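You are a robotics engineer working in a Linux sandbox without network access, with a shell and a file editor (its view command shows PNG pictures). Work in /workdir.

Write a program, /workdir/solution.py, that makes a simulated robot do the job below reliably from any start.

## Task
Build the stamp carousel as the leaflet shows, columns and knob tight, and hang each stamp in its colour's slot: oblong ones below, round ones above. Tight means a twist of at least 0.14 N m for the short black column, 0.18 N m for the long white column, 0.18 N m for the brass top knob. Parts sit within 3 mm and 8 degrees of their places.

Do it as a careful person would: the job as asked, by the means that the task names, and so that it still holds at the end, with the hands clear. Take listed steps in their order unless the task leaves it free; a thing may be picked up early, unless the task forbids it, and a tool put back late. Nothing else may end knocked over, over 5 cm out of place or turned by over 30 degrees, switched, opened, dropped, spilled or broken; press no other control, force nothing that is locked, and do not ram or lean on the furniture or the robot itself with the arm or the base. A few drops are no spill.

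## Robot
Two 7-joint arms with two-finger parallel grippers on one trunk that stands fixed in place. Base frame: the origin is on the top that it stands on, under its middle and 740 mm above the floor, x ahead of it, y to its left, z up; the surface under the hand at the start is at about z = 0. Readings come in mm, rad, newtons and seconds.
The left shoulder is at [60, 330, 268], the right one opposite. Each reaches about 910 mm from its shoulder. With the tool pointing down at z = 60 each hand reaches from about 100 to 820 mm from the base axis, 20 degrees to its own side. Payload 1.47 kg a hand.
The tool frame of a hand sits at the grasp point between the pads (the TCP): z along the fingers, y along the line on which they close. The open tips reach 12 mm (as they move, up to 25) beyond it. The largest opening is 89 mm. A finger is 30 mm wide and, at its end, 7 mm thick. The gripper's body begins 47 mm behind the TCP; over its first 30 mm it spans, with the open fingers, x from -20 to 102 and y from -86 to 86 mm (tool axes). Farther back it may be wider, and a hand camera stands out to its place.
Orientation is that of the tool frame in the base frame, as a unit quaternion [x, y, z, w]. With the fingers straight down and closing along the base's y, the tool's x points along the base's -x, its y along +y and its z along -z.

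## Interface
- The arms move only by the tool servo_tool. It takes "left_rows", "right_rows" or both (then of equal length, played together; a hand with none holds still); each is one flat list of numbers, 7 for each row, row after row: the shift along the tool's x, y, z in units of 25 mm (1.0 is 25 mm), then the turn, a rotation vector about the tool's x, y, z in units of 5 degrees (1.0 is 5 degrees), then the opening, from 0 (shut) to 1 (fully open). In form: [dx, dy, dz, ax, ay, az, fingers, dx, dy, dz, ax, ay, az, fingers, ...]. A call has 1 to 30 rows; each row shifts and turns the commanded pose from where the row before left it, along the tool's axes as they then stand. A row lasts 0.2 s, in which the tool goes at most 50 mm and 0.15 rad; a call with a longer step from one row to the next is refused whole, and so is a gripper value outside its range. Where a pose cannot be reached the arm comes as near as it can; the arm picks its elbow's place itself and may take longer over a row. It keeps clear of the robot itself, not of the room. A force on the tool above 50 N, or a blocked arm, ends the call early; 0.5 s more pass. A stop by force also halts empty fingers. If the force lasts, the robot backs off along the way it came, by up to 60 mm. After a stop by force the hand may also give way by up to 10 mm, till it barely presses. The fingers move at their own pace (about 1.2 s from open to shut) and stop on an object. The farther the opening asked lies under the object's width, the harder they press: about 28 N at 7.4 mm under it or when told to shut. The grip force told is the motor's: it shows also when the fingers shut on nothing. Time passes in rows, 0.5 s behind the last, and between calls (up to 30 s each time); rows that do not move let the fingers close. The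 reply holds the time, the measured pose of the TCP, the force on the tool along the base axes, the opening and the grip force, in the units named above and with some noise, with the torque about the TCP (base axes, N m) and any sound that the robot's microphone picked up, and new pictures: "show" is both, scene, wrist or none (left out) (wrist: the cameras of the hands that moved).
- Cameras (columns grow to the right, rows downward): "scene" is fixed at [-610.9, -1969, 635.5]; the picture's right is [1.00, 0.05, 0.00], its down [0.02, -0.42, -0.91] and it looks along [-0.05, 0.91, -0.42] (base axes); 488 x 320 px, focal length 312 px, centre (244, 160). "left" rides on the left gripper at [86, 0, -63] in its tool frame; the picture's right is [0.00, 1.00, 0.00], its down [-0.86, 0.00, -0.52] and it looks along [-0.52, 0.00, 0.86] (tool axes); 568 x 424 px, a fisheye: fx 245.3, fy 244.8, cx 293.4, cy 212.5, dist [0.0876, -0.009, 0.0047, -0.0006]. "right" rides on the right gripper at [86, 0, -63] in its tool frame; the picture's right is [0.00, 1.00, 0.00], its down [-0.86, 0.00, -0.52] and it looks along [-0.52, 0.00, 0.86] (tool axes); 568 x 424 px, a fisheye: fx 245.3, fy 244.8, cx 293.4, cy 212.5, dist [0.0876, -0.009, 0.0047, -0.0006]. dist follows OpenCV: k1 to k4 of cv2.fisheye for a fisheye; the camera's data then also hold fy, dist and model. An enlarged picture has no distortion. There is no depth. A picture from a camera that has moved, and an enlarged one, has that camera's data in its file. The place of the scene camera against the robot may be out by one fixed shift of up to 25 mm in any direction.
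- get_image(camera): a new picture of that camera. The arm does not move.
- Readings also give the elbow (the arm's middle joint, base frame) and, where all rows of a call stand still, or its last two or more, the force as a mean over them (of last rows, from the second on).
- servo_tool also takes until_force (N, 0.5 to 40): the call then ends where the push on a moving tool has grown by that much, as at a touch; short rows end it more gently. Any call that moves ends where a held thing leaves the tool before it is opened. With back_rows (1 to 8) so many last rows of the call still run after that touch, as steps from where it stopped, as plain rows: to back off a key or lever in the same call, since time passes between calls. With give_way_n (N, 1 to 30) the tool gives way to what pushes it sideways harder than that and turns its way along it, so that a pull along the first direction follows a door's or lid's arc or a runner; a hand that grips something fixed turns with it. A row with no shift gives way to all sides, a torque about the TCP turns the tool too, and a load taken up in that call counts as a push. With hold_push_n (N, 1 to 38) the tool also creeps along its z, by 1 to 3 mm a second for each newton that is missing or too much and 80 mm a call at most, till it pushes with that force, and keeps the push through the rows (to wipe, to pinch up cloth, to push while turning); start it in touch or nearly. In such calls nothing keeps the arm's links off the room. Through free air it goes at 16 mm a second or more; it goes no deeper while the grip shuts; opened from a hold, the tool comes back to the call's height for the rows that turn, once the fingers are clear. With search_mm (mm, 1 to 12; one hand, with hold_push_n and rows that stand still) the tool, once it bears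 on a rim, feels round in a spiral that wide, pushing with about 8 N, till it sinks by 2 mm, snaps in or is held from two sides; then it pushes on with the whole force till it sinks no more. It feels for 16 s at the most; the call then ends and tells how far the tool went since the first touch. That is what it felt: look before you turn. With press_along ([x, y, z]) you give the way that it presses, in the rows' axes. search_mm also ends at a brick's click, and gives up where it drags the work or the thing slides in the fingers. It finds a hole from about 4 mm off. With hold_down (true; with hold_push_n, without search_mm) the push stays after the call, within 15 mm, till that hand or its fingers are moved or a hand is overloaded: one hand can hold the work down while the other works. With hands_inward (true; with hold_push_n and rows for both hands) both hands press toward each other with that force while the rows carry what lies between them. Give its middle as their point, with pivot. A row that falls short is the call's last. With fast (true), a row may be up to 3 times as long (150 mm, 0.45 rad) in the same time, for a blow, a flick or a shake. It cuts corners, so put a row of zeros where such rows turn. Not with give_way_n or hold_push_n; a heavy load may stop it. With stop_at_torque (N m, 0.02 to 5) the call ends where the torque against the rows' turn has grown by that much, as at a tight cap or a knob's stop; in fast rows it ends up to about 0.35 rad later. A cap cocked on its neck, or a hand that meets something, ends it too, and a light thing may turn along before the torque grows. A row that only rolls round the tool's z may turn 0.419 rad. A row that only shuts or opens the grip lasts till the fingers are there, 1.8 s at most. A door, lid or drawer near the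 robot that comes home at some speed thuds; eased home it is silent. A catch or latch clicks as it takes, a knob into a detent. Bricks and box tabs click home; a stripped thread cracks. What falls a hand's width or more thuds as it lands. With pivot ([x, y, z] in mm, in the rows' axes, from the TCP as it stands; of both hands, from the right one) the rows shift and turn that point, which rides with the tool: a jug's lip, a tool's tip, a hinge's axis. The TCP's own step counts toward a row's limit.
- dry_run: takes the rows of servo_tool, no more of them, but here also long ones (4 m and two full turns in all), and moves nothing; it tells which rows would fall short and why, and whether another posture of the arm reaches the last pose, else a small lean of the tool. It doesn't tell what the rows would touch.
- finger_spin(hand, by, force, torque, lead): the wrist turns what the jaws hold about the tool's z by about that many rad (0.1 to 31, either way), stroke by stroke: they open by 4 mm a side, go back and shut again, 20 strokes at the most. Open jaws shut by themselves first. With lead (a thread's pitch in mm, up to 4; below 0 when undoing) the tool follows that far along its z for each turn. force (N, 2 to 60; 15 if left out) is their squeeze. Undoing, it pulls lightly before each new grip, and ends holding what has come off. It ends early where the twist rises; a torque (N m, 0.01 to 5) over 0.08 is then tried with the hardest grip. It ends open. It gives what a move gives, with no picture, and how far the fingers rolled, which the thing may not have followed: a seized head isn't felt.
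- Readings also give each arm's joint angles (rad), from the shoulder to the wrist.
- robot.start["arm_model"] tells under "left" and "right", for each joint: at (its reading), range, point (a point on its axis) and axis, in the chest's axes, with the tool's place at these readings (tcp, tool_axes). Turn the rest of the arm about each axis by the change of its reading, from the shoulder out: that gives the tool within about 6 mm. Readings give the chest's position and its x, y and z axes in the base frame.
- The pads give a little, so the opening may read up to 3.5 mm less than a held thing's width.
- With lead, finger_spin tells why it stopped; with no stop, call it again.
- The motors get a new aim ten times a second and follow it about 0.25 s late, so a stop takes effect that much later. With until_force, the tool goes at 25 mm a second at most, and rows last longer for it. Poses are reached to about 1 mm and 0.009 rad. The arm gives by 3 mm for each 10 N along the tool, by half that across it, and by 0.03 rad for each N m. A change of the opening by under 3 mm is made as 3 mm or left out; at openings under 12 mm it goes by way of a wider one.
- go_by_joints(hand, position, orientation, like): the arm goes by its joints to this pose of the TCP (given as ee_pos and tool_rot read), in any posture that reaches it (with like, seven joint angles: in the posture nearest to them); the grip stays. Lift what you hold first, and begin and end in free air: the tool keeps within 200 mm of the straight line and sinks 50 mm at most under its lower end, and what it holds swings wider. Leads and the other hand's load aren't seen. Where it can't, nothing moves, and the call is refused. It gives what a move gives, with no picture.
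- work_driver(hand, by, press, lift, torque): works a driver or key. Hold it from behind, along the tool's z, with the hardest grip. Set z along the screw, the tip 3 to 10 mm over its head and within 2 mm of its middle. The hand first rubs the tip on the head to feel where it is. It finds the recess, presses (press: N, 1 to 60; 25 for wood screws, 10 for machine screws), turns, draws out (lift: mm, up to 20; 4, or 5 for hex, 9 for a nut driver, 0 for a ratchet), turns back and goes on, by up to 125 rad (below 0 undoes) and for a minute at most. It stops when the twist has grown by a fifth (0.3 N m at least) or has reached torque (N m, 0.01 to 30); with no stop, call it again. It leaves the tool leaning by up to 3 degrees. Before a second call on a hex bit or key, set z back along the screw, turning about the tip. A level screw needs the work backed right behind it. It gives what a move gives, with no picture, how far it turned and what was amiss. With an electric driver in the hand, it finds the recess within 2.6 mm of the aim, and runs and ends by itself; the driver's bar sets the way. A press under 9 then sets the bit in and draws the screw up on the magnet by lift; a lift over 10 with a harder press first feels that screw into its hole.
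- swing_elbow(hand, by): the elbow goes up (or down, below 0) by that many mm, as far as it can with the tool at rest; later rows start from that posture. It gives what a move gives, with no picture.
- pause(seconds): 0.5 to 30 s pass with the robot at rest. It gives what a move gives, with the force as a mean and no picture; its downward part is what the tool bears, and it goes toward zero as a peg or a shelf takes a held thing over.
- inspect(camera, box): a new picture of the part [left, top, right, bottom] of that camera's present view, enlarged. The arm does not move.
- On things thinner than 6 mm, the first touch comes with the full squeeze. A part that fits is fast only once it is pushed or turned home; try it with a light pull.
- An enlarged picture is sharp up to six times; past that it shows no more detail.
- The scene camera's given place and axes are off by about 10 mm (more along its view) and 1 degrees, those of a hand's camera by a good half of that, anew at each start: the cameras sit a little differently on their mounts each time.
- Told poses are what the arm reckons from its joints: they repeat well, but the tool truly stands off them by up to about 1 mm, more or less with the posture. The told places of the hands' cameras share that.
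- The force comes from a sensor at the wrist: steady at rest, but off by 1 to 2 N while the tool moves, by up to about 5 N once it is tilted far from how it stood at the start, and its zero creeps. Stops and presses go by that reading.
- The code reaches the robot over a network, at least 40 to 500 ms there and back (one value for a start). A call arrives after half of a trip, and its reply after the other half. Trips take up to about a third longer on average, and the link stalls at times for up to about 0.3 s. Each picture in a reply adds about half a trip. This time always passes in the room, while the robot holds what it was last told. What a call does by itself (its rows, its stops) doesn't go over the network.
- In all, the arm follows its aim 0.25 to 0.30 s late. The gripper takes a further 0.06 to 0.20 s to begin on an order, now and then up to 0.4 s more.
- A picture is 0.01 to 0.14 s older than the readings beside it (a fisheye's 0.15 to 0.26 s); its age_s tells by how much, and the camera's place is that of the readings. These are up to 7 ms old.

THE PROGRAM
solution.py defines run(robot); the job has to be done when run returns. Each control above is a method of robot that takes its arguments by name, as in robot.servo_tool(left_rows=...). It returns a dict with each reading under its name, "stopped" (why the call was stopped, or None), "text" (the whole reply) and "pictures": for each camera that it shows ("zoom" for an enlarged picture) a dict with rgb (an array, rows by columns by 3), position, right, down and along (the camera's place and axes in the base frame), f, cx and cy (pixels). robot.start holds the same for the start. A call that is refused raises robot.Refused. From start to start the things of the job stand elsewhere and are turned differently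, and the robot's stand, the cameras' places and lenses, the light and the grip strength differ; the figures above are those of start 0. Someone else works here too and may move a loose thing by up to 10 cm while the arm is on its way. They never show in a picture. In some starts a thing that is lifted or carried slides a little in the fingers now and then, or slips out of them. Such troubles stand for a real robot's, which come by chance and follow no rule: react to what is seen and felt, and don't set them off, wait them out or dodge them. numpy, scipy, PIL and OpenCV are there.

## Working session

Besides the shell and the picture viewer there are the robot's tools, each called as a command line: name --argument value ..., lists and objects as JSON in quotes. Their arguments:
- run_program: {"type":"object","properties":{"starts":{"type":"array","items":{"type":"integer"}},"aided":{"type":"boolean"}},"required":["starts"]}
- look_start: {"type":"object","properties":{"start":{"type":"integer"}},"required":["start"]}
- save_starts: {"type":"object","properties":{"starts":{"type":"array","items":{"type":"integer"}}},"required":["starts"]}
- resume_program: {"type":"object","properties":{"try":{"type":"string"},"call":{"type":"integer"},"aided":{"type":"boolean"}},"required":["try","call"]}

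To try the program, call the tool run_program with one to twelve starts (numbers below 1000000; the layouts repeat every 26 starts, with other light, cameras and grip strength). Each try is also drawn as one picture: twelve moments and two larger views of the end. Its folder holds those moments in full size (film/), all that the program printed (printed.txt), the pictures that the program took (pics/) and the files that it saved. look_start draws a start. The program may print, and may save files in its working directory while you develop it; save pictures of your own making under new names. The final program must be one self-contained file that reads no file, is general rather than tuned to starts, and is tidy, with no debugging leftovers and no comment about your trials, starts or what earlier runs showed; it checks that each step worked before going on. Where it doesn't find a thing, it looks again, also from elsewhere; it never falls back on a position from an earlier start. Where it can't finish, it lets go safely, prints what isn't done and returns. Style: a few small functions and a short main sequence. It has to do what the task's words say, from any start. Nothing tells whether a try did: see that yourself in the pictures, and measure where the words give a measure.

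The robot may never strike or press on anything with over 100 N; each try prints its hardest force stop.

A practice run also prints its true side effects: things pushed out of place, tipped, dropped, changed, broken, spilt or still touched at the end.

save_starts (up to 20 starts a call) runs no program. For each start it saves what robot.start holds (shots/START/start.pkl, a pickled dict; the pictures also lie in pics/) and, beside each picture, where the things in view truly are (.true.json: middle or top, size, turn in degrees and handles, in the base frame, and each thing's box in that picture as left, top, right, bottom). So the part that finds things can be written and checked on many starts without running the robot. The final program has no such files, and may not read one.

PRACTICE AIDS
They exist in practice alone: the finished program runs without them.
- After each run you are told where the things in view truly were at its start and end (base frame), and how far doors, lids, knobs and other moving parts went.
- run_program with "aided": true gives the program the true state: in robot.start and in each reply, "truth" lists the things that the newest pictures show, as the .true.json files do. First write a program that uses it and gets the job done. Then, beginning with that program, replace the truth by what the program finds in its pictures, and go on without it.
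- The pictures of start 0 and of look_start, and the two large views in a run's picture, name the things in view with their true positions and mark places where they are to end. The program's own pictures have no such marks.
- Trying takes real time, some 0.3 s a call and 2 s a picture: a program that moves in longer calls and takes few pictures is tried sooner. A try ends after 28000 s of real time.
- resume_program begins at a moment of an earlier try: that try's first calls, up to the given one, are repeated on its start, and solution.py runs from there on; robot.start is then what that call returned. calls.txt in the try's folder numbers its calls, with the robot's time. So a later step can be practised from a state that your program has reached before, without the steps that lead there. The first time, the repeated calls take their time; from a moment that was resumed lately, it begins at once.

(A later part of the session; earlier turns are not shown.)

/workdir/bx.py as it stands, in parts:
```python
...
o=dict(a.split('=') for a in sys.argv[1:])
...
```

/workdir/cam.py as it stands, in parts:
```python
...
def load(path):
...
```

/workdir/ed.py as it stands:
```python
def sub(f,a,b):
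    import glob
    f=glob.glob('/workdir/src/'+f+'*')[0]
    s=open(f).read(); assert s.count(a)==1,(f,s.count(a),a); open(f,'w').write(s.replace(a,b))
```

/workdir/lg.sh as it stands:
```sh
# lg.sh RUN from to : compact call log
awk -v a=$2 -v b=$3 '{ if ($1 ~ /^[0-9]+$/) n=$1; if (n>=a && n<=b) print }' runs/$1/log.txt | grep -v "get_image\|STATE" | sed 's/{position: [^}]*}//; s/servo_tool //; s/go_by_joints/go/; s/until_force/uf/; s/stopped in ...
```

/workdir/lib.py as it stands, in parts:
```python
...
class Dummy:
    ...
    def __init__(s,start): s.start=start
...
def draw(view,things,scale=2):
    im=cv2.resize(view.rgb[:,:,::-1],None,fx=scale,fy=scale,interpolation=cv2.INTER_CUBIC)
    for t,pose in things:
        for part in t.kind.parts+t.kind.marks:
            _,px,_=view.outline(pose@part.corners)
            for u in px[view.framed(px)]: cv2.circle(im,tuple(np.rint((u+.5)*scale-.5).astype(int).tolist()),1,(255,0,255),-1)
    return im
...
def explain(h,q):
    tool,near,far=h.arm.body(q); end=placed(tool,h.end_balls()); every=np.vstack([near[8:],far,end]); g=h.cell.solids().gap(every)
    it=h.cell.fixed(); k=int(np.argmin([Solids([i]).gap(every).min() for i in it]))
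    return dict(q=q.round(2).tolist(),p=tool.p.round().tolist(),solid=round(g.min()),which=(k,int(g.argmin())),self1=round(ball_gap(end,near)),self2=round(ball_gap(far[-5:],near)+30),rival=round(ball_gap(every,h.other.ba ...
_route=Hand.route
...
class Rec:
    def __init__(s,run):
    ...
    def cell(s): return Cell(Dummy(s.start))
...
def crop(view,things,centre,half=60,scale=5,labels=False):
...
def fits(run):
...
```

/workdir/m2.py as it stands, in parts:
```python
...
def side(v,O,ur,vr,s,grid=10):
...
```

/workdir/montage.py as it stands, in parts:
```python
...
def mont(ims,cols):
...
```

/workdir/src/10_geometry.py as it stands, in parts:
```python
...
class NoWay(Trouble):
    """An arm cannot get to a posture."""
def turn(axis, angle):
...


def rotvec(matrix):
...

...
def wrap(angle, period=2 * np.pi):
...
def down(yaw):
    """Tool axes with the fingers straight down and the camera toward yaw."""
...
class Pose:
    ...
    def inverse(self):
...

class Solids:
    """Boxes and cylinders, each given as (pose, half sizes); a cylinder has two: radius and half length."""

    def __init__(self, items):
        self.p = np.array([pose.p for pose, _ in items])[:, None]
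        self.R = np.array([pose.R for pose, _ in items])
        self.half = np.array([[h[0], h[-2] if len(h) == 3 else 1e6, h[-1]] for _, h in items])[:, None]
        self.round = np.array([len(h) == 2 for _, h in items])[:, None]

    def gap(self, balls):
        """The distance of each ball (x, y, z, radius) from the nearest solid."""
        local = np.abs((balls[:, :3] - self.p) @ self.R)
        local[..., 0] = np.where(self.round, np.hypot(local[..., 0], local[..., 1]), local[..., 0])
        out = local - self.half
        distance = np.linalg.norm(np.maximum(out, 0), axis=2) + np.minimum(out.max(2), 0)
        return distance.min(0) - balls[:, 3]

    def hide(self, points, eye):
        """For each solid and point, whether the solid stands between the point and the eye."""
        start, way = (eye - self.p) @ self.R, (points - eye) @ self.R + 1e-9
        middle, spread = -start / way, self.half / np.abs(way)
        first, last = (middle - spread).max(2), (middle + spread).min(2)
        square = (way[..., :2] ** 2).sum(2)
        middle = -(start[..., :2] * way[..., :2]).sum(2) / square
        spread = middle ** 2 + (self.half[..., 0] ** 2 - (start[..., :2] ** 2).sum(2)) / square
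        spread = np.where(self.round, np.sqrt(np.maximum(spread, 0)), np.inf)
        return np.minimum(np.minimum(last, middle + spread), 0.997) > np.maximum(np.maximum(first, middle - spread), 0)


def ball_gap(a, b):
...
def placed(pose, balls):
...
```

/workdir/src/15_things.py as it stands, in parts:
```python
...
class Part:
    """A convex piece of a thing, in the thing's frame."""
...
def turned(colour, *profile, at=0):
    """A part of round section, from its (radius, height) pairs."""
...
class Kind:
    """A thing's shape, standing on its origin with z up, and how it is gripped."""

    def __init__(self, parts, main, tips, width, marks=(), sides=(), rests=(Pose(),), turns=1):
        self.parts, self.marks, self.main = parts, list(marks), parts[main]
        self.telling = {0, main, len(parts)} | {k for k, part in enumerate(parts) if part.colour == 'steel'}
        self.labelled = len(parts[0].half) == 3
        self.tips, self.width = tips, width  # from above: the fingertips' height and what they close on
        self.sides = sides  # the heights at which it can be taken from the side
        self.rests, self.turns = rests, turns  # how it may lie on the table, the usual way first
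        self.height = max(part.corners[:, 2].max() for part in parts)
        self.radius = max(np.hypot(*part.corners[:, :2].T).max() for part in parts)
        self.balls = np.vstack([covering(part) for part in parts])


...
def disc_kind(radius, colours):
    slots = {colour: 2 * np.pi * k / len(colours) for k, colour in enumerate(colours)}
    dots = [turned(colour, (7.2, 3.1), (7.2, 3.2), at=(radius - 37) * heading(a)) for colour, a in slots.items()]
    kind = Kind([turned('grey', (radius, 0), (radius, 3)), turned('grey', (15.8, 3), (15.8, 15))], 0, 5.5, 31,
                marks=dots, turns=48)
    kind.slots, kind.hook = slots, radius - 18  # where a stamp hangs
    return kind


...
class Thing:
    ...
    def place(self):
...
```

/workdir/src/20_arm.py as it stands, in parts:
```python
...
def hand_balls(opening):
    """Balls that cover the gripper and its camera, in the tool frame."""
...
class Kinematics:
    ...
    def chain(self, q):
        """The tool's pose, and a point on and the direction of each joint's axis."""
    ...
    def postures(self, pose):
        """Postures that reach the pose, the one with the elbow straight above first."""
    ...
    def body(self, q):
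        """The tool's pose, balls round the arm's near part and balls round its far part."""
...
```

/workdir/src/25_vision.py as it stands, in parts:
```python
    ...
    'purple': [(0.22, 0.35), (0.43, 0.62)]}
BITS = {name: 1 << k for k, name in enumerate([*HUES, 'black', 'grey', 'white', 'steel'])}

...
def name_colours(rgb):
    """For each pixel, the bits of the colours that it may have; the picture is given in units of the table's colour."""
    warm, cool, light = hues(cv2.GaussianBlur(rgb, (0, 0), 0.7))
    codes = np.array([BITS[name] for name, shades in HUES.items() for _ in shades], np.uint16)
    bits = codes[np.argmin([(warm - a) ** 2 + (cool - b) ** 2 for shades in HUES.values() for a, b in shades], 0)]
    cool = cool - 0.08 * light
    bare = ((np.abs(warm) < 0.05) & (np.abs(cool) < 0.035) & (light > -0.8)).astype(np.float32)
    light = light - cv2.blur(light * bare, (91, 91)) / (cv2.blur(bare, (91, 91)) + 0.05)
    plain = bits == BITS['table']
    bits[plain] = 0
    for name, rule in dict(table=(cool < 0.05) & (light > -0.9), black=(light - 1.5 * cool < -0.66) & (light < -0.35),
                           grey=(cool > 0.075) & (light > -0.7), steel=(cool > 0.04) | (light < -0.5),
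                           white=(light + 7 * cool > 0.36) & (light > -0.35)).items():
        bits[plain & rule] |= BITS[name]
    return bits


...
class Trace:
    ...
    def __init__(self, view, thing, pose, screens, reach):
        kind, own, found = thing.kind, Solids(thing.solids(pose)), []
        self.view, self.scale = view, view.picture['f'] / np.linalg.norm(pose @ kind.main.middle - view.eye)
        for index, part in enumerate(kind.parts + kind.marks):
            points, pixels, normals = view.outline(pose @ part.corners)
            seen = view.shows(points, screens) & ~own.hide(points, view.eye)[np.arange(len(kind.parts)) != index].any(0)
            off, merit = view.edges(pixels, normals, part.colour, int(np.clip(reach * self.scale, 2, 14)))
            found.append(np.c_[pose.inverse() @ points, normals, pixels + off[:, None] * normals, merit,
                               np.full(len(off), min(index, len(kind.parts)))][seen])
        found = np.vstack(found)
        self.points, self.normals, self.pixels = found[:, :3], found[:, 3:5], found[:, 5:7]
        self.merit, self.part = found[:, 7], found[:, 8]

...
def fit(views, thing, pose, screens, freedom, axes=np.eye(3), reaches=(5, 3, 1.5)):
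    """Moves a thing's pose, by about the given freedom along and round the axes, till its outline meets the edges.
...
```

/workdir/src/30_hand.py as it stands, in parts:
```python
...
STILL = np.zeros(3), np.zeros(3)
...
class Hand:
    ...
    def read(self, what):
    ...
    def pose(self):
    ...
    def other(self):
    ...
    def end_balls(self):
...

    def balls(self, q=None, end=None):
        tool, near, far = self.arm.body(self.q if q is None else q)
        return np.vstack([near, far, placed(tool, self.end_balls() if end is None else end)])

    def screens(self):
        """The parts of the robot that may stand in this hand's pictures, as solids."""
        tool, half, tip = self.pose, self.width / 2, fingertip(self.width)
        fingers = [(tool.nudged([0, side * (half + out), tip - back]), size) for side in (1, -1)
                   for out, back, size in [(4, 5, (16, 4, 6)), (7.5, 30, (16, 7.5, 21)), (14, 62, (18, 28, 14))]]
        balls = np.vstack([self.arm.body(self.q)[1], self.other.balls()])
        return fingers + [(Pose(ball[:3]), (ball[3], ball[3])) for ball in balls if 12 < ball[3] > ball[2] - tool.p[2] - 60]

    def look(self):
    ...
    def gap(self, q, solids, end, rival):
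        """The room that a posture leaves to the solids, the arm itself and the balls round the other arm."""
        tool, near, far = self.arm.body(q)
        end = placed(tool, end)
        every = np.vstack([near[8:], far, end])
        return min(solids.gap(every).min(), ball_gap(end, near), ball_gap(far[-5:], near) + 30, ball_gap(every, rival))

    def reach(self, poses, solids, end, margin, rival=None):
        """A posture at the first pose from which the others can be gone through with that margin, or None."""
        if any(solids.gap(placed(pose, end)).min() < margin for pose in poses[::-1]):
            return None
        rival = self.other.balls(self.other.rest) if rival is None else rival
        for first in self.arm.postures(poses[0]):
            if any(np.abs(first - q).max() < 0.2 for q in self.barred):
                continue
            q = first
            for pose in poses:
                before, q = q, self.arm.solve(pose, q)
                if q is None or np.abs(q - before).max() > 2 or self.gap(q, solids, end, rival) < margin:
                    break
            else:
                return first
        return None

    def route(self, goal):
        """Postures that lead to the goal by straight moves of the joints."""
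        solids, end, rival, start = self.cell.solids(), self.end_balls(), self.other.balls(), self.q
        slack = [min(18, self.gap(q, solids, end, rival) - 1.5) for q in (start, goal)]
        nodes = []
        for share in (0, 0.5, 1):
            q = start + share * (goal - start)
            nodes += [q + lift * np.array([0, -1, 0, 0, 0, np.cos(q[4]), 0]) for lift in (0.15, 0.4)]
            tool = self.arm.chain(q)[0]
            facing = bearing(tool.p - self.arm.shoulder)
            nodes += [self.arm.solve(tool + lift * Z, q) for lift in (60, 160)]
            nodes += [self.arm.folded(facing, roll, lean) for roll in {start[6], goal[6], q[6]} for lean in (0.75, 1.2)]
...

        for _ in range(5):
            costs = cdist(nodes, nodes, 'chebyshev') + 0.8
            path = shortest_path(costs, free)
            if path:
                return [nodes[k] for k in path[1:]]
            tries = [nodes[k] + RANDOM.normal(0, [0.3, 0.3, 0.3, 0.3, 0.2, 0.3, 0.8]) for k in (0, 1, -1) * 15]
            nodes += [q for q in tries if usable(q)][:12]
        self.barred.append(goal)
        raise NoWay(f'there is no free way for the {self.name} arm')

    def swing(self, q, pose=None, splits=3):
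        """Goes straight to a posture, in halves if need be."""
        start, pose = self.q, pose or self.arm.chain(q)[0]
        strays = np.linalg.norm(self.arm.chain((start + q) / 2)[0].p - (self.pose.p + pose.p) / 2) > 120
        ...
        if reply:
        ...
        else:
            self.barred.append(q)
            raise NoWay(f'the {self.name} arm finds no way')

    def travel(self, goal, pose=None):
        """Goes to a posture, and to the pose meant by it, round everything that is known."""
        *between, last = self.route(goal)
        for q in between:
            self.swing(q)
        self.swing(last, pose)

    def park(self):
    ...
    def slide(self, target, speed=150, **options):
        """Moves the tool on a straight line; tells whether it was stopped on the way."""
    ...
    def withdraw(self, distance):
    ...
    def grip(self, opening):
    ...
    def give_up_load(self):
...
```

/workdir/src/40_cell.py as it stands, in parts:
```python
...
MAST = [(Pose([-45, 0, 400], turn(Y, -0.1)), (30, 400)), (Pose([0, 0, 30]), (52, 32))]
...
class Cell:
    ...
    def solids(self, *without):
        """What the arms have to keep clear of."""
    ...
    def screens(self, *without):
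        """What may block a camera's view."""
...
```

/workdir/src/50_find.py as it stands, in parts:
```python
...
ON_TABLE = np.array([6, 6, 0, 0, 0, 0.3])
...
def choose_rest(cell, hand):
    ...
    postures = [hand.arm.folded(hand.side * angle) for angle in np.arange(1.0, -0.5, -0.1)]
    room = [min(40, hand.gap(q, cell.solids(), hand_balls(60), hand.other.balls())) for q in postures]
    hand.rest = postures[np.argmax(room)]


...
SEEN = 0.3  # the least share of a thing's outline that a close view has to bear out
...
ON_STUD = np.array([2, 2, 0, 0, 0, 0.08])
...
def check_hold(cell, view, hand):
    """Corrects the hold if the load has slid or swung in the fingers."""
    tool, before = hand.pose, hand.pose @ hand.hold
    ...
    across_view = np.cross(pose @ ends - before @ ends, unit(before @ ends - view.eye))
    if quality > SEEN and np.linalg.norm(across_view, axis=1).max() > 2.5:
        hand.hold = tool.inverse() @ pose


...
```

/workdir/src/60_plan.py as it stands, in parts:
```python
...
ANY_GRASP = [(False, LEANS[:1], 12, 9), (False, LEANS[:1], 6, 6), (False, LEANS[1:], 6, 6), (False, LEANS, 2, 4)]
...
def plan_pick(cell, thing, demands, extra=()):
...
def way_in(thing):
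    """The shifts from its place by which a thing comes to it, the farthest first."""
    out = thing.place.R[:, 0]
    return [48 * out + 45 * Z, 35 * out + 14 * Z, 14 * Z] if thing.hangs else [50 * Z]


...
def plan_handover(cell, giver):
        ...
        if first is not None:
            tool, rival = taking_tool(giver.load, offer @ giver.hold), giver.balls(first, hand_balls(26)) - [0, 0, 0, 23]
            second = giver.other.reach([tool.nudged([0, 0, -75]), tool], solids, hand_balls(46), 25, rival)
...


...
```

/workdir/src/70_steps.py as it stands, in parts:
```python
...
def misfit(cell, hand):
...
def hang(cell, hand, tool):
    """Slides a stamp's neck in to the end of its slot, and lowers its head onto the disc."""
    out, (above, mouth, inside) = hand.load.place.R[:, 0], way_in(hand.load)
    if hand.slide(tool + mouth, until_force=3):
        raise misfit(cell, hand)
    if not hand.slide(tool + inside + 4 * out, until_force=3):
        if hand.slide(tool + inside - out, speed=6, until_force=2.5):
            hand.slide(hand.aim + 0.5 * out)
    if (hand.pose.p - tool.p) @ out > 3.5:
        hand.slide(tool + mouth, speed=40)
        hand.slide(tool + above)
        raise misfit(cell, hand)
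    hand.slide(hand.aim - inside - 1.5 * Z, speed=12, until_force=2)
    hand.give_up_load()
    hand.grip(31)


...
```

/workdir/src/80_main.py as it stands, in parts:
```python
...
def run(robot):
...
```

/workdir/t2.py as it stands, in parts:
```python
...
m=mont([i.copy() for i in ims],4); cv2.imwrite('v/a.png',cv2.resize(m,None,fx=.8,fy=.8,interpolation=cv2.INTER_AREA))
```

View /workdir/runs/023_start7/film.png

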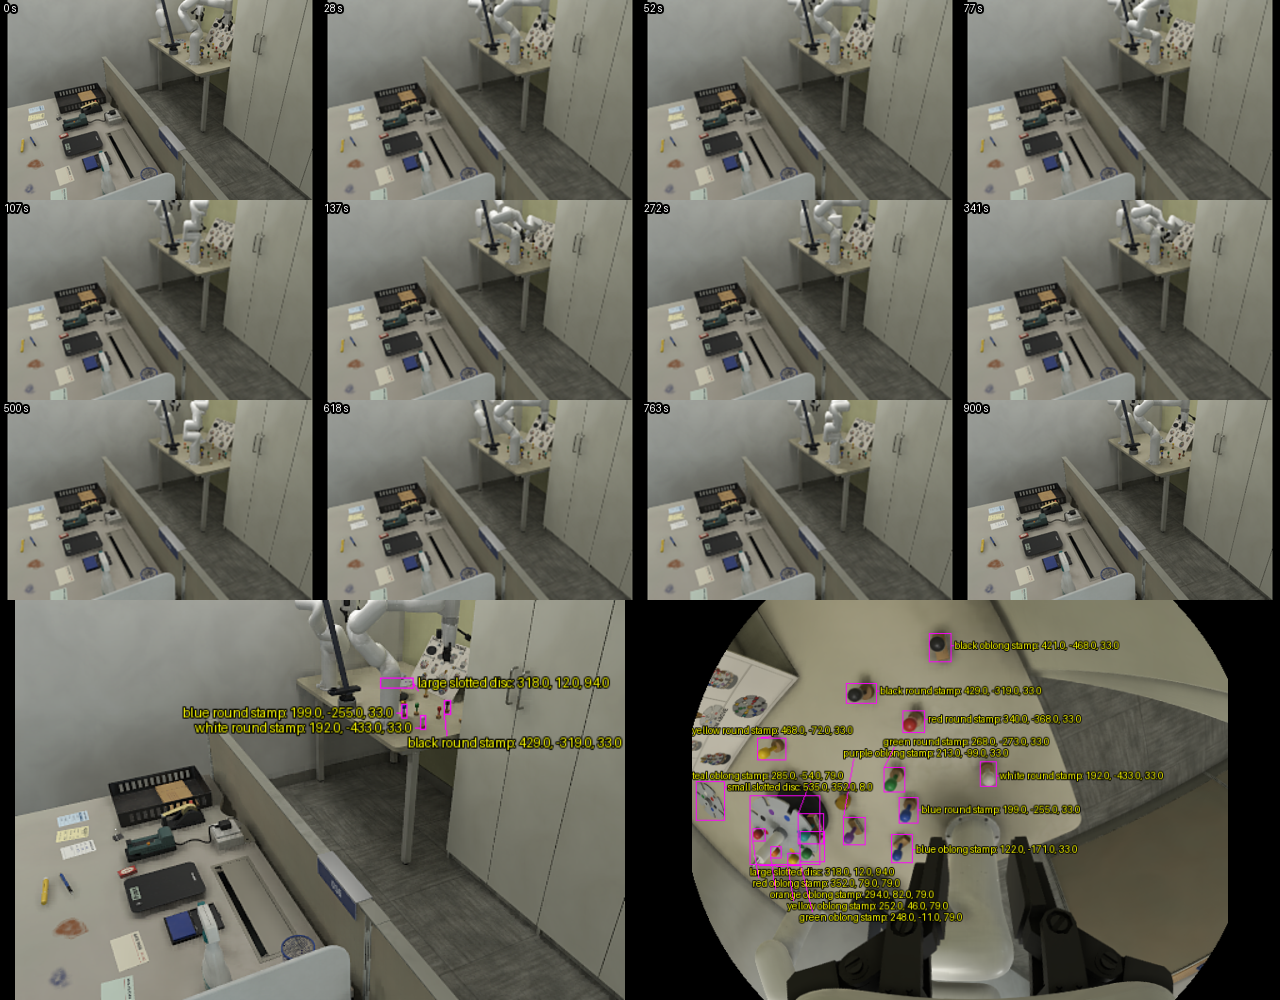

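```bash
cd /workdir && python3 - <<'E'
from ed import sub
sub('15',"""    def __init__(self, parts, main, tips, width, marks=(), sides=(), rests=(Pose(),), turns=1):
        self.parts, self.marks, self.main = parts, list(marks), parts[main]
""","""    def __init__(self, parts, main, tips, width, marks=(), notches=(), sides=(), rests=(Pose(),), turns=1):
        self.parts, self.main, self.marks, self.notches = parts, parts[main], list(marks), list(notches)
""")
sub('15',"""    kind = Kind([turned('grey', (radius, 0), (radius, 3)), turned('grey', (15.8, 3), (15.8, 15))], 0, 5.5, 31,
                marks=dots, turns=48)
""","""    notch = np.array([(radius - x, y, 3.1) for x in (3, 22) for y in (-6.2, 6.2)])
    kind = Kind([turned('grey', (radius, 0), (radius, 3)), turned('grey', (15.8, 3), (15.8, 15))], 0, 5.5, 31,
                marks=dots, notches=[Part('not grey', notch @ turn(Z, a).T) for a in slots.values()], turns=48)
""")
sub('25',"'black', 'grey', 'white', 'steel'])}","'black', 'grey', 'white', 'steel', 'not grey'])}")
sub('25',"        bits[plain & rule] |= BITS[name]\n","        bits[plain & rule] |= BITS[name]\n    bits[bits & BITS['grey'] == 0] |= BITS['not grey']\n")
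sub('25',"enumerate(kind.parts + kind.marks):\n            points","enumerate(kind.parts + kind.marks + kind.notches):\n            points")
sub('25',"np.full(len(off), min(index, len(kind.parts)))][seen])","np.full(len(off), len(kind.parts) if part in kind.marks else index)][seen])")
s=open('lib.py').read().replace("t.kind.parts+t.kind.marks:","t.kind.parts+t.kind.marks+t.kind.notches:"); open('lib.py','w').write(s)
E
cat > t16.py <<'E'
from lib import *
ims=[]
for run in('023_start7','022_start6'):
  for n,caller,t,a,b,q,view,c in fits(run):
    if 'disc' in t.name and caller!='check_hold':
        v=view(); h=v.hand; p,q2=fit([v],t,a,c.screens(t),1.5*ON_STUD if caller!='check_target' else ON_TABLE)
        print(n,caller[:9],h.name,h.load and 'L',b.p[:2],np.degrees(b.yaw).round(1),round(q,2),'->',p.p[:2],np.degrees(p.yaw).round(1),round(q2,2))
        if run[2]=='3' and (caller=='check_target' or n in(205,314)): ims.append(crop(v,[(t,p)],p@[0,0,0]+.3*(v.eye-p.p)*[1,1,0],130,3))
cv2.imwrite('v/a.png',mont(ims[:4],2))
E
python3 t16.py
```

```text
109 check_tar right None [255.6 353.5] 83.9 0.78 -> [255.6 353.5] 83.9 0.74
113 check_tar right None [255.7 353.7] 83.9 0.71 -> [255.7 353.6] 83.8 0.66
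124 find_on_c right None [317.2  12.4] 63.4 0.7 -> [317.1  12.4] 63.4 0.62
149 check_car right L [317.2  12.3] 63.4 0.73 -> [317.2  12.2] 63.5 0.7
164 check_car right None [316.8  12.3] 60.2 0.72 -> [316.8  12.2] 60.1 0.66
179 check_car right L [317.6  13.7] 60.1 0.74 -> [317.3  13.5] 60.4 0.68
188 check_car right None [317.7  13.7] 60.2 0.71 -> [317.6  13.5] 60.1 0.64
205 check_car left L [315.9  13.6] 61.3 0.74 -> [315.9  13.6] 60.6 0.68
230 check_car left L [315.8  13.6] 62.0 0.55 -> [315.8  13.4] 61.3 0.52
255 check_car left L [315.9  13.6] 62.7 0.6 -> [315.9  13.6] 62.3 0.58
280 check_car left L [315.8  13.5] 63.1 0.6 -> [315.9  13.5] 62.7 0.58
305 check_car left L [315.8  13.5] 62.8 0.62 -> [315.7  13.3] 63.5 0.57
314 check_car left None [315.9  13.6] 64.8 0.7 -> [316.   13.7] 64.2 0.65
329 check_car right L [315.7  12.2] 63.1 0.7 -> [315.9  12.1] 63.8 0.68
339 check_car right None [315.6  12.6] 63.1 0.72 -> [315.5  12.6] 64.1 0.72
354 check_car right L [315.8  11.6] 63.9 0.71 -> [315.8  11.7] 63.9 0.69
364 check_car right None [315.4  11.4] 63.5 0.74 -> [315.5  11.5] 64.1 0.69
378 check_car right L [316.4  10.4] 63.5 0.72 -> [316.3  10.6] 63.9 0.67
388 check_car right None [316.5  10.6] 64.8 0.75 -> [316.5  10.6] 64.1 0.7
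150 check_tar right None [274.3 337.8] -109.1 0.81 -> [274.3 337.7] -109.1 0.77
154 check_tar right None [274.4 337.9] -109.2 0.75 -> [274.4 337.8] -109.3 0.72
165 find_on_c right None [319.   11.4] -128.6 0.71 -> [318.9  11.3] -128.7 0.65
213 check_car right L [319.2  11. ] -128.6 0.79 -> [319.1  10.9] -128.6 0.74
229 check_car right None [319.8  11.8] -132.9 0.74 -> [319.8  11.8] -133.0 0.69
243 check_car right L [318.8  10.5] -132.8 0.73 -> [319.1  10.8] -132.9 0.67
253 check_car right None [318.6  10.3] -132.5 0.71 -> [318.7  10.3] -133.4 0.63
266 check_car right L [319.   10.7] -133.2 0.71 -> [319.   10.9] -132.9 0.62
276 check_car right None [319.4   9.8] -134.7 0.74 -> [319.3   9.9] -133.9 0.68
292 check_car right L [318.9  10.7] -132.8 0.73 -> [319.   10.7] -132.8 0.7
302 check_car right None [319.2   9.7] -134.2 0.75 -> [319.2   9.8] -133.8 0.69
```

View /workdir/v/a.png

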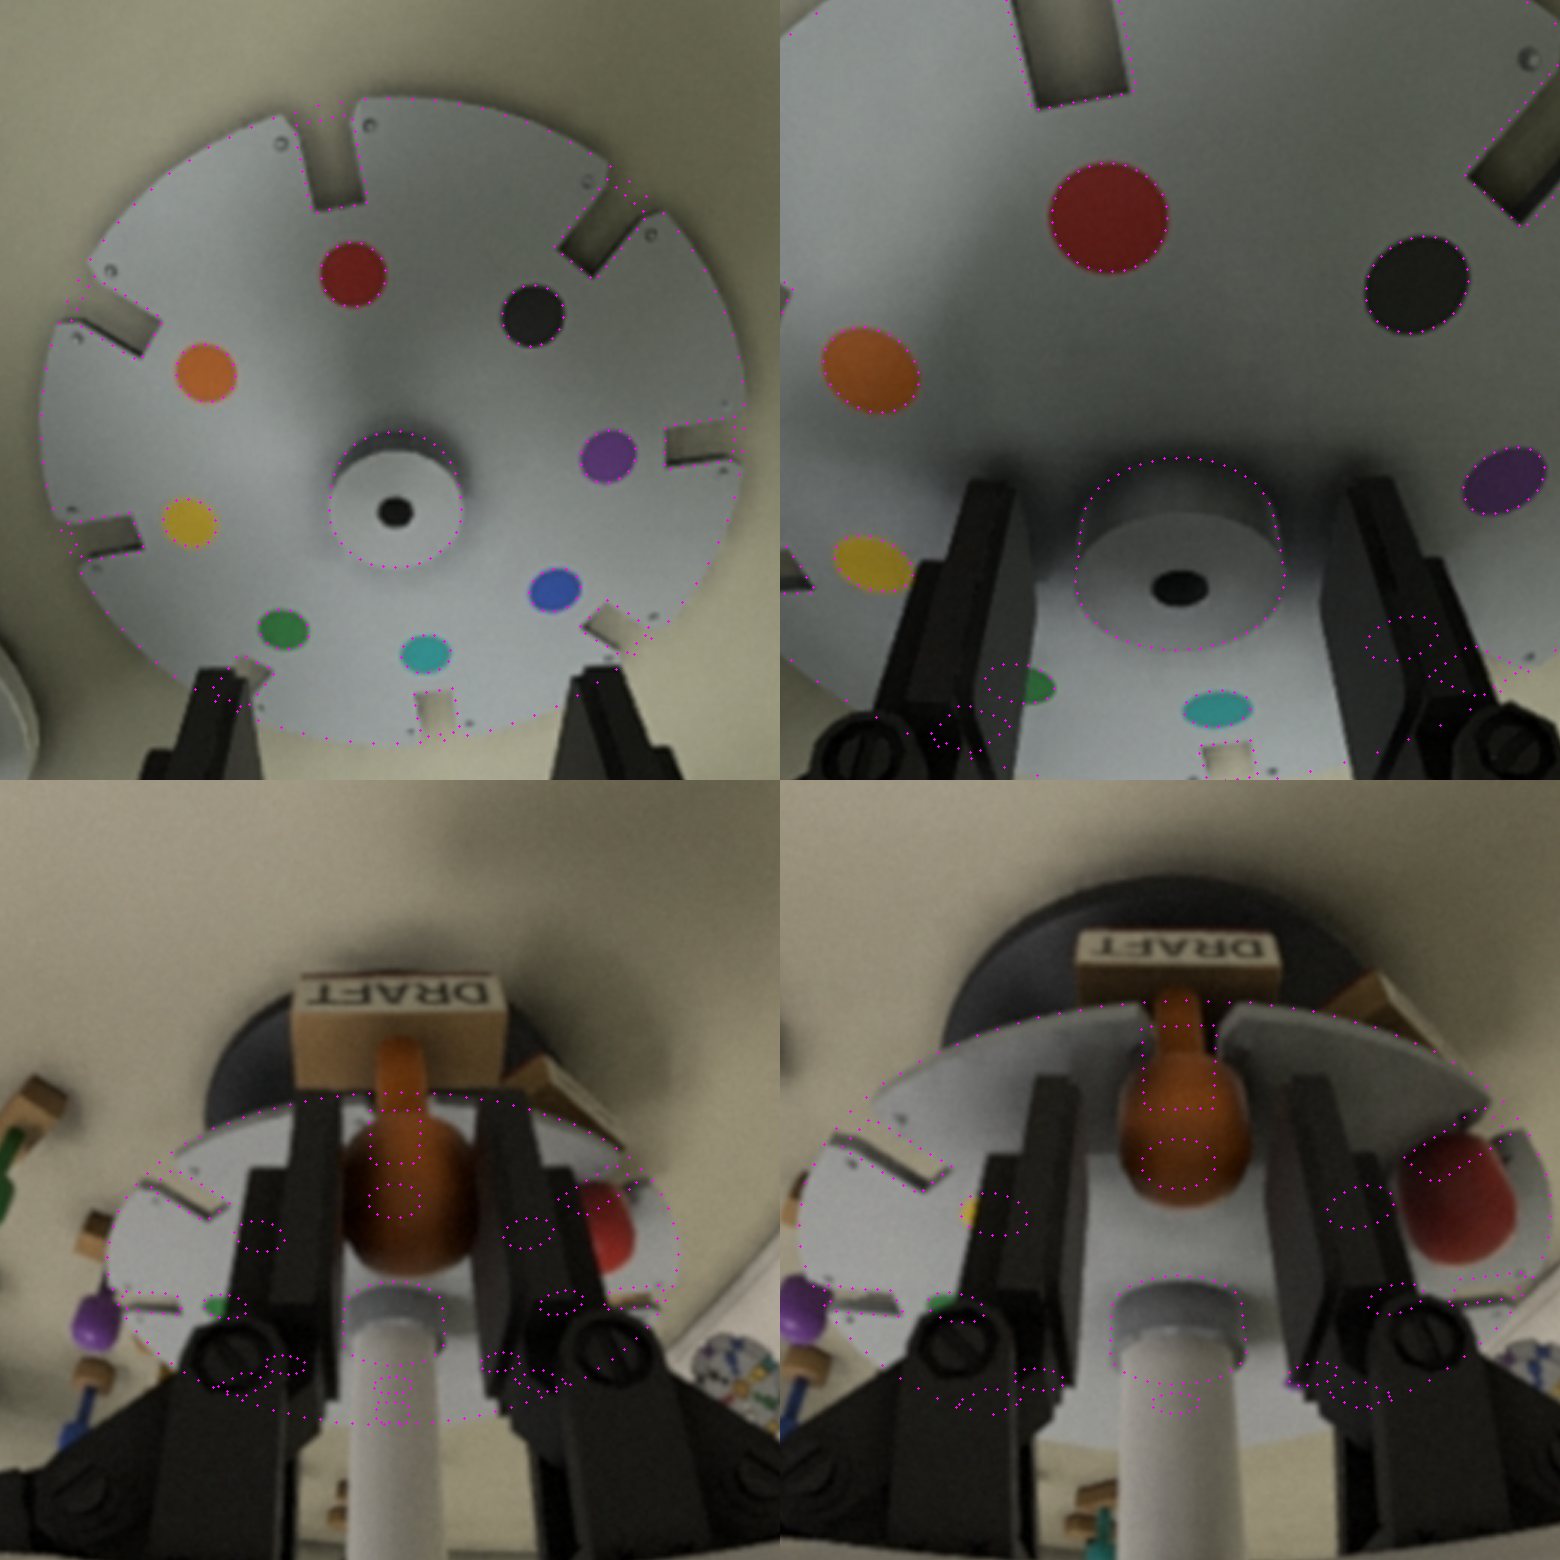

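```bash
cd /workdir && cat > t17.py <<'E'
from lib import *
import sys
def parts(h,q,end):
    tool,near,far=h.arm.body(q); e=placed(tool,end); o=h.other.balls(); every=np.vstack([near[8:],far,e])
    d=cdist(every[:,:3],o[:,:3])-every[:,3:]-o[:,3]; i,j=np.unravel_index(d.argmin(),d.shape)
    return round(d.min()),int(i),int(j),round(ball_gap(e,near)),round(ball_gap(far[-5:],near)),round(Solids(MAST).gap(every).min())
rows=[]
for run in sys.argv[1:]:
    r=Rec(run); c=r.cell()
    for name,a,rep in r.rec[1:]:
        if name=='go_by_joints':
            h=c.hands[a['hand']=='right']; bad=isinstance(rep,str)
            q=np.array(a['like'] if bad else rep[h.name+'_joint angles'])
            rows.append((bad,parts(h,q,hand_balls(round(h.width))),h.name[0],np.round(a['position']).tolist(),q.round(1).tolist()))
        if not isinstance(rep,str) and 'left_ee_pos' in rep: c.reply=rep
seen=set()
print('refused')
for x in rows:
    if x[0] and x[1] not in seen: seen.add(x[1]); print(*x[1:])
for k in(0,3,4,5):
    print('accepted, least of',k)
    for x in sorted([x for x in rows if not x[0]],key=lambda x:x[1][k])[:4]: print(*x[1:])
E
python3 t17.py 023_start7 022_start6 021_start5 019_start1 019_start13 | cut -c1-130 | awk 'NR<14 || NR>0 && /accep/ {p=1} {if(NR<16||f)print} /accepted, least of 0/{f=1}' ; python3 t17.py 022_start6 021_start5 | head -6
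```

```text
refused
(25, 15, 7, 381, 287, 68) l [122.0, -171.0, 110.0] [1.4, 0.3, 0.0, 2.1, 0.0, 0.8, -1.5]
(25, 15, 7, 374, 284, 77) l [122.0, -171.0, 110.0] [1.0, 0.3, 0.5, 2.1, -0.2, 0.8, -1.4]
(36, 56, 7, 371, 285, 84) l [140.0, -163.0, 124.0] [1.1, 0.2, 0.4, 2.1, -0.1, 0.9, -1.4]
(25, 15, 7, 374, 285, 42) l [122.0, -171.0, 110.0] [1.9, 0.3, -0.5, 2.1, 0.2, 0.8, -1.7]
(31, 52, 7, 376, 288, 73) l [129.0, -164.0, 131.0] [1.5, 0.2, -0.1, 2.0, 0.1, 0.9, -1.5]
(30, 56, 7, 375, 290, 84) l [137.0, -162.0, 150.0] [1.3, 0.2, 0.1, 2.0, -0.0, 0.9, -1.5]
(28, 57, 7, 371, 290, 88) l [142.0, -161.0, 161.0] [1.2, 0.2, 0.2, 2.0, -0.0, 1.0, -1.5]
(30, 52, 7, 377, 289, 73) l [128.0, -164.0, 133.0] [1.5, 0.2, -0.1, 2.0, 0.1, 0.9, -1.5]
(29, 56, 7, 375, 290, 84) l [136.0, -162.0, 152.0] [1.3, 0.2, 0.1, 2.0, -0.0, 0.9, -1.5]
(226, 6, 13, 85, 29, 21) l [265.0, 266.0, 111.0] [-0.6, -1.3, 1.0, 3.0, 1.0, 1.4, 0.1]
(336, 11, 7, 69, -5, 113) l [168.0, 160.0, 60.0] [0.3, -1.0, 1.0, 3.1, 1.0, 1.0, -3.0]
accepted, least of 0
(34, 57, 7, 368, 286, 92) l [156.0, -156.0, 142.0] [1.1, 0.2, 0.3, 2.1, -0.1, 0.9, -1.4]
(36, 56, 7, 372, 286, 87) l [148.0, -159.0, 132.0] [1.2, 0.2, 0.3, 2.1, -0.1, 0.9, -1.4]
(39, 57, 7, 362, 285, 107) l [180.0, -141.0, 154.0] [1.2, 0.1, 0.1, 2.1, -0.0, 0.9, -1.4]
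(40, 13, 38, 377, 273, 85) r [257.0, 354.0, 110.0] [1.1, 1.1, 0.4, 0.7, -0.4, 1.4, 0.1]
accepted, least of 3
(336, 13, 58, 56, 85, 166) l [161.0, 165.0, 170.0] [1.0, -1.1, 0.0, 3.0, 0.0, 1.2, 2.3]
(328, 13, 58, 57, 89, 166) l [158.0, 155.0, 170.0] [1.1, -1.0, -0.0, 3.0, -0.0, 1.2, 2.4]
(219, 5, 12, 63, 200, 30) r [131.0, -421.0, 371.0] [-0.8, -1.2, -0.0, 2.4, -0.0, 1.9, -0.7]
(377, 57, 12, 73, 221, 232) r [144.0, -289.0, 401.0] [0.5, -1.2, -0.0, 2.3, -0.0, 2.0, -1.0]
accepted, least of 4
(358, 5, 12, 76, 31, 183) r [251.0, -199.0, 170.0] [-0.1, -0.9, -0.0, 3.1, 0.8, 1.3, 1.1]
(318, 13, 58, 88, 34, 121) l [188.0, 141.0, 90.0] [0.3, -0.9, 0.8, 3.0, 0.8, 1.0, -2.4]
(263, 6, 13, 100, 60, 73) l [274.0, 231.0, 134.0] [-0.4, -1.1, 0.9, 2.9, 0.8, 1.3, 0.3]
(305, 57, 7, 103, 70, 154) l [226.0, 138.0, 123.0] [0.1, -0.8, 0.7, 2.9, 0.7, 1.1, -1.8]
accepted, least of 5
(219, 5, 12, 63, 200, 30) r [131.0, -421.0, 371.0] [-0.8, -1.2, -0.0, 2.4, -0.0, 1.9, -0.7]
(292, 3, 13, 121, 215, 42) l [124.0, 561.0, 300.0] [-1.2, -0.8, -0.0, 2.5, -0.0, 1.5, -1.5]
(221, 3, 12, 121, 215, 43) r [124.0, -561.0, 300.0] [-1.2, -0.8, -0.0, 2.5, -0.0, 1.5, -1.5]
(247, 5, 12, 94, 224, 66) r [173.0, -456.0, 371.0] [-0.7, -1.0, -0.0, 2.4, -0.0, 1.8, -1.5]
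refused
(226, 6, 13, 85, 29, 21) l [265.0, 266.0, 111.0] [-0.6, -1.3, 1.0, 3.0, 1.0, 1.4, 0.1]
(336, 11, 7, 69, -5, 113) l [168.0, 160.0, 60.0] [0.3, -1.0, 1.0, 3.1, 1.0, 1.0, -3.0]
accepted, least of 0
(45, 13, 38, 388, 280, 69) r [274.0, 340.0, 110.0] [1.2, 1.0, 0.0, 0.8, -0.0, 1.3, 0.0]
(85, 35, 49, 89, 127, 105) r [248.0, -300.0, 244.0] [-0.7, -0.8, -0.0, 2.8, 0.6, 1.7, -0.8]
```

```bash
cd /workdir && T=1 W=260 sh lg.sh 023_start7 146 166 | grep -v " go "; python3 - <<'E'
from ed import sub
sub('30',"""    def screens(self):
        \"\"\"The parts""","""    def berth(self, q=None, end=None):
        \"\"\"The balls that the other arm has to keep out of; the robot asks for room round the links.\"\"\"
        tool, near, far = self.arm.body(self.q if q is None else q)
        end = placed(tool, self.end_balls() if end is None else end)
        return np.vstack([near + [0, 0, 0, 38], far + [0, 0, 0, 20], end])

    def screens(self):
        \"\"\"The parts""")
sub('30',"""    def balls(self, q=None, end=None):
        tool, near, far = self.arm.body(self.q if q is None else q)
        return np.vstack([near, far, placed(tool, self.end_balls() if end is None else end)])
""","""    def balls(self):
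        tool, near, far = self.arm.body(self.q)
        return np.vstack([near, far, placed(tool, self.end_balls())])
""")
sub('30',"""        return min(solids.gap(every).min(), ball_gap(end, near), ball_gap(far[-5:], near) + 30, ball_gap(every, rival))
""","""        return min(solids.gap(every).min(), ball_gap(every, rival), Solids(MAST).gap(every[:-len(end)]).min() - 20,
                   ball_gap(end, near) - 20, ball_gap(far[-5:], near) - 5)
""")
sub('30',"""        rival = self.other.balls(self.other.rest) if rival is None else rival
        for first in self.arm.postures(poses[0]):
            if any(np.abs(first - q).max() < 0.2 for q in self.barred):
                continue
""","""        rival = self.other.berth(self.other.rest) if rival is None else rival
        failed = [q for q in self.barred if alike(self.arm.chain(q)[0], poses[0])]
        for first in self.arm.postures(poses[0]) if len(failed) < 2 else ():
            if any(np.abs(first - q).max() < 0.3 for q in failed):
                continue
""")
sub('30',"self.end_balls(), self.other.balls(), self.q\n","self.end_balls(), self.other.berth(), self.q\n")
sub('30',"""        self.barred.append(goal)
        raise NoWay(f'there is no free""","""        raise NoWay(f'there is no free""")
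sub('30',"            self.barred.append(q)\n","")
sub('30',"""        *between, last = self.route(goal)
        for q in between:
            self.swing(q)
        self.swing(last, pose)
""","""        try:
            for q in self.route(goal)[:-1]:
                self.swing(q)
            self.swing(goal, pose)
        except NoWay:
            self.barred.append(goal)
            raise
""")
sub('10',"class Solids:",'''def alike(a, b):
    return np.linalg.norm(a.p - b.p) < 30 and np.linalg.norm(rotvec(a.R.T @ b.R)) < 0.6


class Solids:''')
sub('50',"hand_balls(60), hand.other.balls()))","hand_balls(60), hand.other.berth()))")
sub('60',"giver.balls(first, hand_balls(26)) - [0, 0, 0, 23]","giver.berth(first, hand_balls(26)) - [0, 0, 0, 23]")
# hanging
sub('70','''    out, (above, mouth, inside) = hand.load.place.R[:, 0], way_in(hand.load)
    if hand.slide(tool + mouth, until_force=3):
        raise misfit(cell, hand)
    if not hand.slide(tool + inside + 4 * out, until_force=3):
        if hand.slide(tool + inside - out, speed=6, until_force=2.5):
            hand.slide(hand.aim + 0.5 * out)
    if (hand.pose.p - tool.p) @ out > 3.5:
        hand.slide(tool + mouth, speed=40)
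        hand.slide(tool + above)
        raise misfit(cell, hand)
    hand.slide(hand.aim - inside - 1.5 * Z, speed=12, until_force=2)
    hand.give_up_load()
''','''    (out, side, _), (above, mouth, inside) = hand.load.place.R.T, way_in(hand.load)
    for aside in np.outer([0, 2.5, -2.5], side):
        if hand.slide(tool + aside + mouth, until_force=3):
            raise misfit(cell, hand)
        if not hand.slide(tool + aside + inside + 4 * out, speed=12, until_force=4):
            hand.slide(tool + aside + inside - 3.5 * out, speed=6, until_force=2.5)
        if (hand.pose.p - tool.p) @ out < 3:
            break
        hand.slide(tool + aside + mouth, speed=40)
    else:
        hand.slide(tool + above)
        raise misfit(cell, hand)
    rest = hand.pose - inside + 0.7 * out
    if not hand.slide(rest + 4 * Z, until_force=6):
        hand.slide(rest - 2 * Z, speed=8, until_force=2.5)
    hand.give_up_load()
''')
sub('60',"35 * out + 14 * Z","30 * out + 14 * Z")
sub('50','''    """Corrects the hold if the load has slid or swung in the fingers."""''','''    """Corrects the hold if the load has slid or swung in the fingers, and else only to the side."""''')
sub('50','''    if quality > SEEN and np.linalg.norm(across_view, axis=1).max() > 2.5:
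        hand.hold = tool.inverse() @ pose
''','''    if quality > SEEN:
        hold, waist = tool.inverse() @ pose, [0, 0, hand.load.kind.tips / 2]
        slid = np.linalg.norm(across_view, axis=1).max() > 2.5
        hand.hold = hold if slid else hand.hold + Y * (hold @ waist - hand.hold @ waist)
''')
s=open('lib.py').read().replace("ball_gap(every,h.other.balls())","ball_gap(every,h.other.berth())"); open('lib.py','w').write(s)
E
(python3 t12.py 0 1 2 3 4 6 7 8 9 10 11 12 13 > v/m1.txt &  python3 t12.py 14 15 16 17 18 19 20 21 22 23 24 25 5 > v/m2.txt; wait); cut -c1-200 v/m1.txt v/m2.txt
```

```text
# == seat long white column right
# fit check_hold long white column q0.51 d[-0.6 -0.4  2.1] w[ 1.1  0.1 -0.3] at[315.9  12.7 149.7]
# fit check_carousel large disc q0.73 d[ 0.1 -0.2  0. ] w[0. 0. 0.] at[317.2  12.3  86. ]
150 354.3 R {n:1,d:[-0.1,0.2,-0.0],o:0} p[318.1,12.7,226.4] F[-0.3,0.0,-0.8] T[-0.01,-0.05,-0.01] w26.0
151 356.1 R {uf:3,n:1,d:[-0.0,6.2,28.0],o:0} p[322.7,8.9,198.5] F[-0.2,0.0,-0.4] T[-0.01,-0.02,0.01] w26.0
152 358.6 R {uf:3,n:12,d:[-0.0,0.2,22.0],o:0} p[322.9,9.5,186.0] F[-0.3,0.0,0.4] T[-0.02,-0.02,-0.01] w26.0 TOUCH9
153 359.5 R {n:1,d:[-0.0,-0.0,-4.0],o:0} p[322.6,9.0,189.8] F[-0.3,-0.1,-0.6] T[0.01,-0.04,-0.01] w26.0
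154 360.3 R {n:1,d:[-0.5,-5.5,0.0],o:0} p[317.9,11.5,190.5] F[-0.2,-0.1,-0.8] T[0.01,-0.03,-0.02] w26.0
155 362.3 R {uf:3,n:9,d:[-0.0,0.1,13.0],o:0} p[318.4,12.9,183.4] F[-0.1,0.9,0.0] T[-0.08,-0.13,0.02] w25.6 TOUCH7
156 426.6 finger_spin R {by:31,force:15,torque:0.26,lead:1.25} p[317.5,12.0,179.4] F[-0.1,-0.3,-0.1] T[0.03,-0.01,-0.01] w38.8 j[0.43,-0.1,0.49,2.29,0.06,0.93,2.57] fingers rolled:18.326 strokes:7
157 472.9 finger_spin R {by:31,force:15,torque:0.26,lead:1.25} p[317.7,11.1,177.7] F[-0.3,-0.4,-0.2] T[0.04,-0.03,-0.01] w38.8 j[0.54,-0.09,0.38,2.29,0.05,0.93,-0.62] fingers rolled:7.034 strokes:5 stopped:the twist at the wrist rose to the torque asked for
158 473.7 R {n:1,o:39} p[317.7,11.1,177.7] F[-0.2,-0.3,-0.2] T[0.04,-0.03,-0.01] w38.8
159 475.2 R {n:1,o:0} p[317.7,11.1,177.8] F[-0.4,-0.4,0.0] T[0.05,-0.06,-0.01] w26.0
160 476.4 R {n:3,o:0,w:[0.0,0.0,3.0]} p[317.6,11.1,177.7] F[-0.4,-0.8,0.1] T[0.04,-0.08,0.32] w26.0
161 477.7 R {n:1,o:39} p[318.0,12.2,177.7] F[-0.5,-0.3,-0.1] T[0.03,-0.06,-0.02] w38.8
# == check_seat long white column
164 480.4 R {n:3,d:[-0.0,0.0,-78.0],o:39} p[318.1,10.5,256.3] F[-0.6,-0.2,0.2] T[0.02,-0.08,-0.02] w38.8
# fit check_carousel large disc q0.72 d[-0.5  0.   0. ] w[ 0.   0.  -3.2] at[316.8  12.3  86. ]
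# fit find_on_carousel long white column q0.71 d[ 0.2  0.2 -0.2] w[-0.3  0.1 -0. ] at[316.9  12.4 101.8]
# == take red oblong stamp right at [ 429.3 -187.     0. ] open 40 hold axis [0.0, 0.0, -1.0] d 0
165 481.3 R {n:1,o:40} p[318.0,10.8,255.9] F[-0.5,-0.1,-0.1] T[0.01,-0.06,-0.01] w38.8
0 OK  98 493 21s Lgrob DOWN Lbrkn/l28/p6 DOWN Ryero/l28/p6 DOWN
1 OK  97 501 30s Lshbl/p6 Lorob DOWN Rrero DOWN Rpuob/l28/p6 DOWN Lbrkn/l28/p6 DOWN Rgrro/l15/p6 Lblro/l15/p6 Rblro/l15/p6
2 OK  89 486 15s Lblob DOWN Lblro DOWN Rwhro/l15/p6 Ryero/l15/p6 Rblro/l28/p6 DOWN
3 OK  99 467 21s Lshbl/l19/p6 DOWN Rshbl/l11 Ryero DOWN Llowh/l11/p6
4 OK  106 531 22s Lshbl/l19/p6 DOWN Lyeob DOWN Lblro DOWN Lblob DOWN Rreob DOWN Rgrob/l28/p6 DOWN
6 OK  83 425 15s Rladi/p6 Rblro/l15/p6
7 OK  87 442 17s Lladi/l15/p6 Llowh/l11 Rblob/l15/p6 Lbrkn/l15/p6 DOWN Rwhro/l15/p6 Rblro/l15/p6
8 OK  87 432 14s Lladi/l15/p6 Rblob/l15/p6 Rrero/l15/p6 Rblro/l15/p6
9 OK  88 444 20s Lshbl/l11 Lgrro DOWN Lladi/l15/p6 Llowh/l11/p6 Ryero/l15/p6 Rblro/l15/p6
10 OK  87 448 16s Lshbl/l22/p4 Lteob DOWN Lgrob DOWN Lorob DOWN
11 FAIL purple oblong stamp  82 472 64s Lorob DOWN Rblob DOWN Lyeob DOWN Lladi/l15/p6 Llowh/l11 Lpuob DOWN Rpuob DOWN DOWN DOWN
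12 OK  86 439 13s Rblob DOWN Lladi/l15/p6 Lpuob/p6
13 OK  89 439 30s Rreob/l15/p6 Rgrro/l15/p6
14 OK 1 94 486 15s Lgrob DOWN Ryeob DOWN Lladi/l15/p6 Rreob/l28/p6 DOWN
15 OK  92 440 15s Ryero DOWN Lladi/l15/p6 Llowh/l19/p6 Rpuob/l15/p6 Rwhro/l15/p6 Rblro/l15/p6
16 OK  90 457 21s Rblro DOWN Lladi/l15/p6 Rorob/l28/p6 DOWN Rgrob/l15/p6 Rwhro/l15/p6
17 OK  92 476 20s Lshbl/l11 Lteob DOWN Lwhro DOWN Ryeob/p6 Rblob/l15/p6 Lbrkn/l28/p6 DOWN Rblro/l15/p6
18 OK  93 476 20s Lshbl/l15/p6 Lorob DOWN Lpuob DOWN Llowh/l15/p6 DOWN Lrero/p6 Ryero/l15/p6
19 OK  102 484 16s Lblob DOWN Rblob DOWN Lbrkn/l28/p6 DOWN Rgrro/l15/p6
20 OK  89 460 13s Lshbl/l11 Rblro DOWN Llowh/l11 Ryeob/l15/p6 DOWN
21 FAIL teal oblong stamp  71 413 50s Lblob DOWN Lladi/l15/p6 Llowh/l11/p6 DOWN Rorob/l15/p6 Rgrob/l28/p6 DOWN Lteob DOWN Rteob DOWN DOWN DOWN
22 OK  90 442 14s Lladi/l15/p6 Ryeob/l15/p6 Rpuob/l15/p6 Rwhro/p6
23 OK 3 96 486 24s Lladi/l15/p6 Llowh/l19/p6 DOWN Rgrob/l15/p6 DOWN Rwhro/l28/p6 DOWN
24 OK  92 454 13s Rshbl/l11 Rrero DOWN Lladi/l15/p6 Rwhro/l15/p6
25 OK  97 470 15s Lshbl/l19/p6 Lgrob DOWN Rblro DOWN Rreob/l15/p6 Lorob/l15/p6 Lbrkn/p6
5 FAIL teal oblong stamp  88 461 70s Lpuob/l15/p6 DOWN Lrero DOWN Lladi/l15/p6 Llowh/l11 > DOWN Rreob/l28/p6 DOWN Lyeob/p6 Rgrob/l15/p6 Lteob DOWN
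```

```bash
cd /workdir && cat > e1.py <<'E'
def build(cell):
    note=cell.robot.note; L,R=cell.hands; disc,col=cell.things[2],cell.things[3]
    L.park()
    col.seated=False; pick=plan_pick(cell,col,ANY_GRASP); h=pick.hand; assert h is R or 1
    if h is L:
        cell.nearest_hands=lambda p:[R]; pick=plan_pick(cell,col,ANY_GRASP); h=R
    col.seated=True
    h.grip(pick.opening); h.travel(pick.posture,pick.tool(1)); h.slide(pick.tool(),until_force=3); idle=h.read('ft_torque')[2]; h.grip(0); y0=h.pose.yaw
    def yaw():
        v=h.look(); p,q=f0([v],disc,disc.pose,cell.screens(disc),1.5*ON_STUD); disc.pose=p; return np.degrees(p.yaw)
    f0=fit
    for step in [0.02]*6+[-0.02]*16+[0.03]*12:
        h.rows([(np.zeros(3),step*Z),STILL,STILL]); note('X hand %.1f T %.2f disc %.1f'%(np.degrees(wrap(h.pose.yaw-y0)),h.read('ft_torque')[2]-idle,yaw()))
    h.grip(44); h.withdraw(90)
    def gaps(h):
        tool,near,far=h.arm.body(h.q); e=placed(tool,h.end_balls()); every=np.vstack([near[8:],far,e]); o=h.other.balls()
        d=cdist(every[:,:3],o[:,:3])-every[:,3:]-o[:,3]; i,j=np.unravel_index(d.argmin(),d.shape); m=Solids(MAST).gap(every)
        return f'rival {d.min():.0f} ({i},{j}) end {ball_gap(e,near):.0f} wrist {ball_gap(far[-5:],near):.0f} mast {m.min():.0f} ({m.argmin()}) q{h.q.round(2).tolist()}'
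    def probe(a,b,yaw):
        pose=Pose(a,down(np.radians(yaw))); q=R.reach([pose],cell.solids(),R.end_balls(),3)
        if q is None: return note('P no start',a,yaw)
        try: R.travel(q,pose)
        except Trouble as e: return note('P',e)
        R.slide(Pose(b,pose.R),speed=60); txt=[l for l in cell.reply['text'].split('\n') if 'out of reach' in l]
        note('P',a,yaw,R.pose.p,gaps(R),txt and txt[0][-90:]); R.slide(pose,speed=100)
    R.grip(30)
    for z in(130,220):
        for yaw in(180,90,0): probe([330,-330,z],[160,-330,z],yaw)
    for yaw in(135,75,45): probe([225,165,135],[120,270,135],yaw)
    probe([225,165,225],[120,270,225],45)
    for yaw in(180,-90): probe([160,-70,135],[20,-10,135],yaw)
    raise SystemExit
E
python3 bx.py run=023_start7 call=201 exp=e1.py
```

```text
(no output)
```

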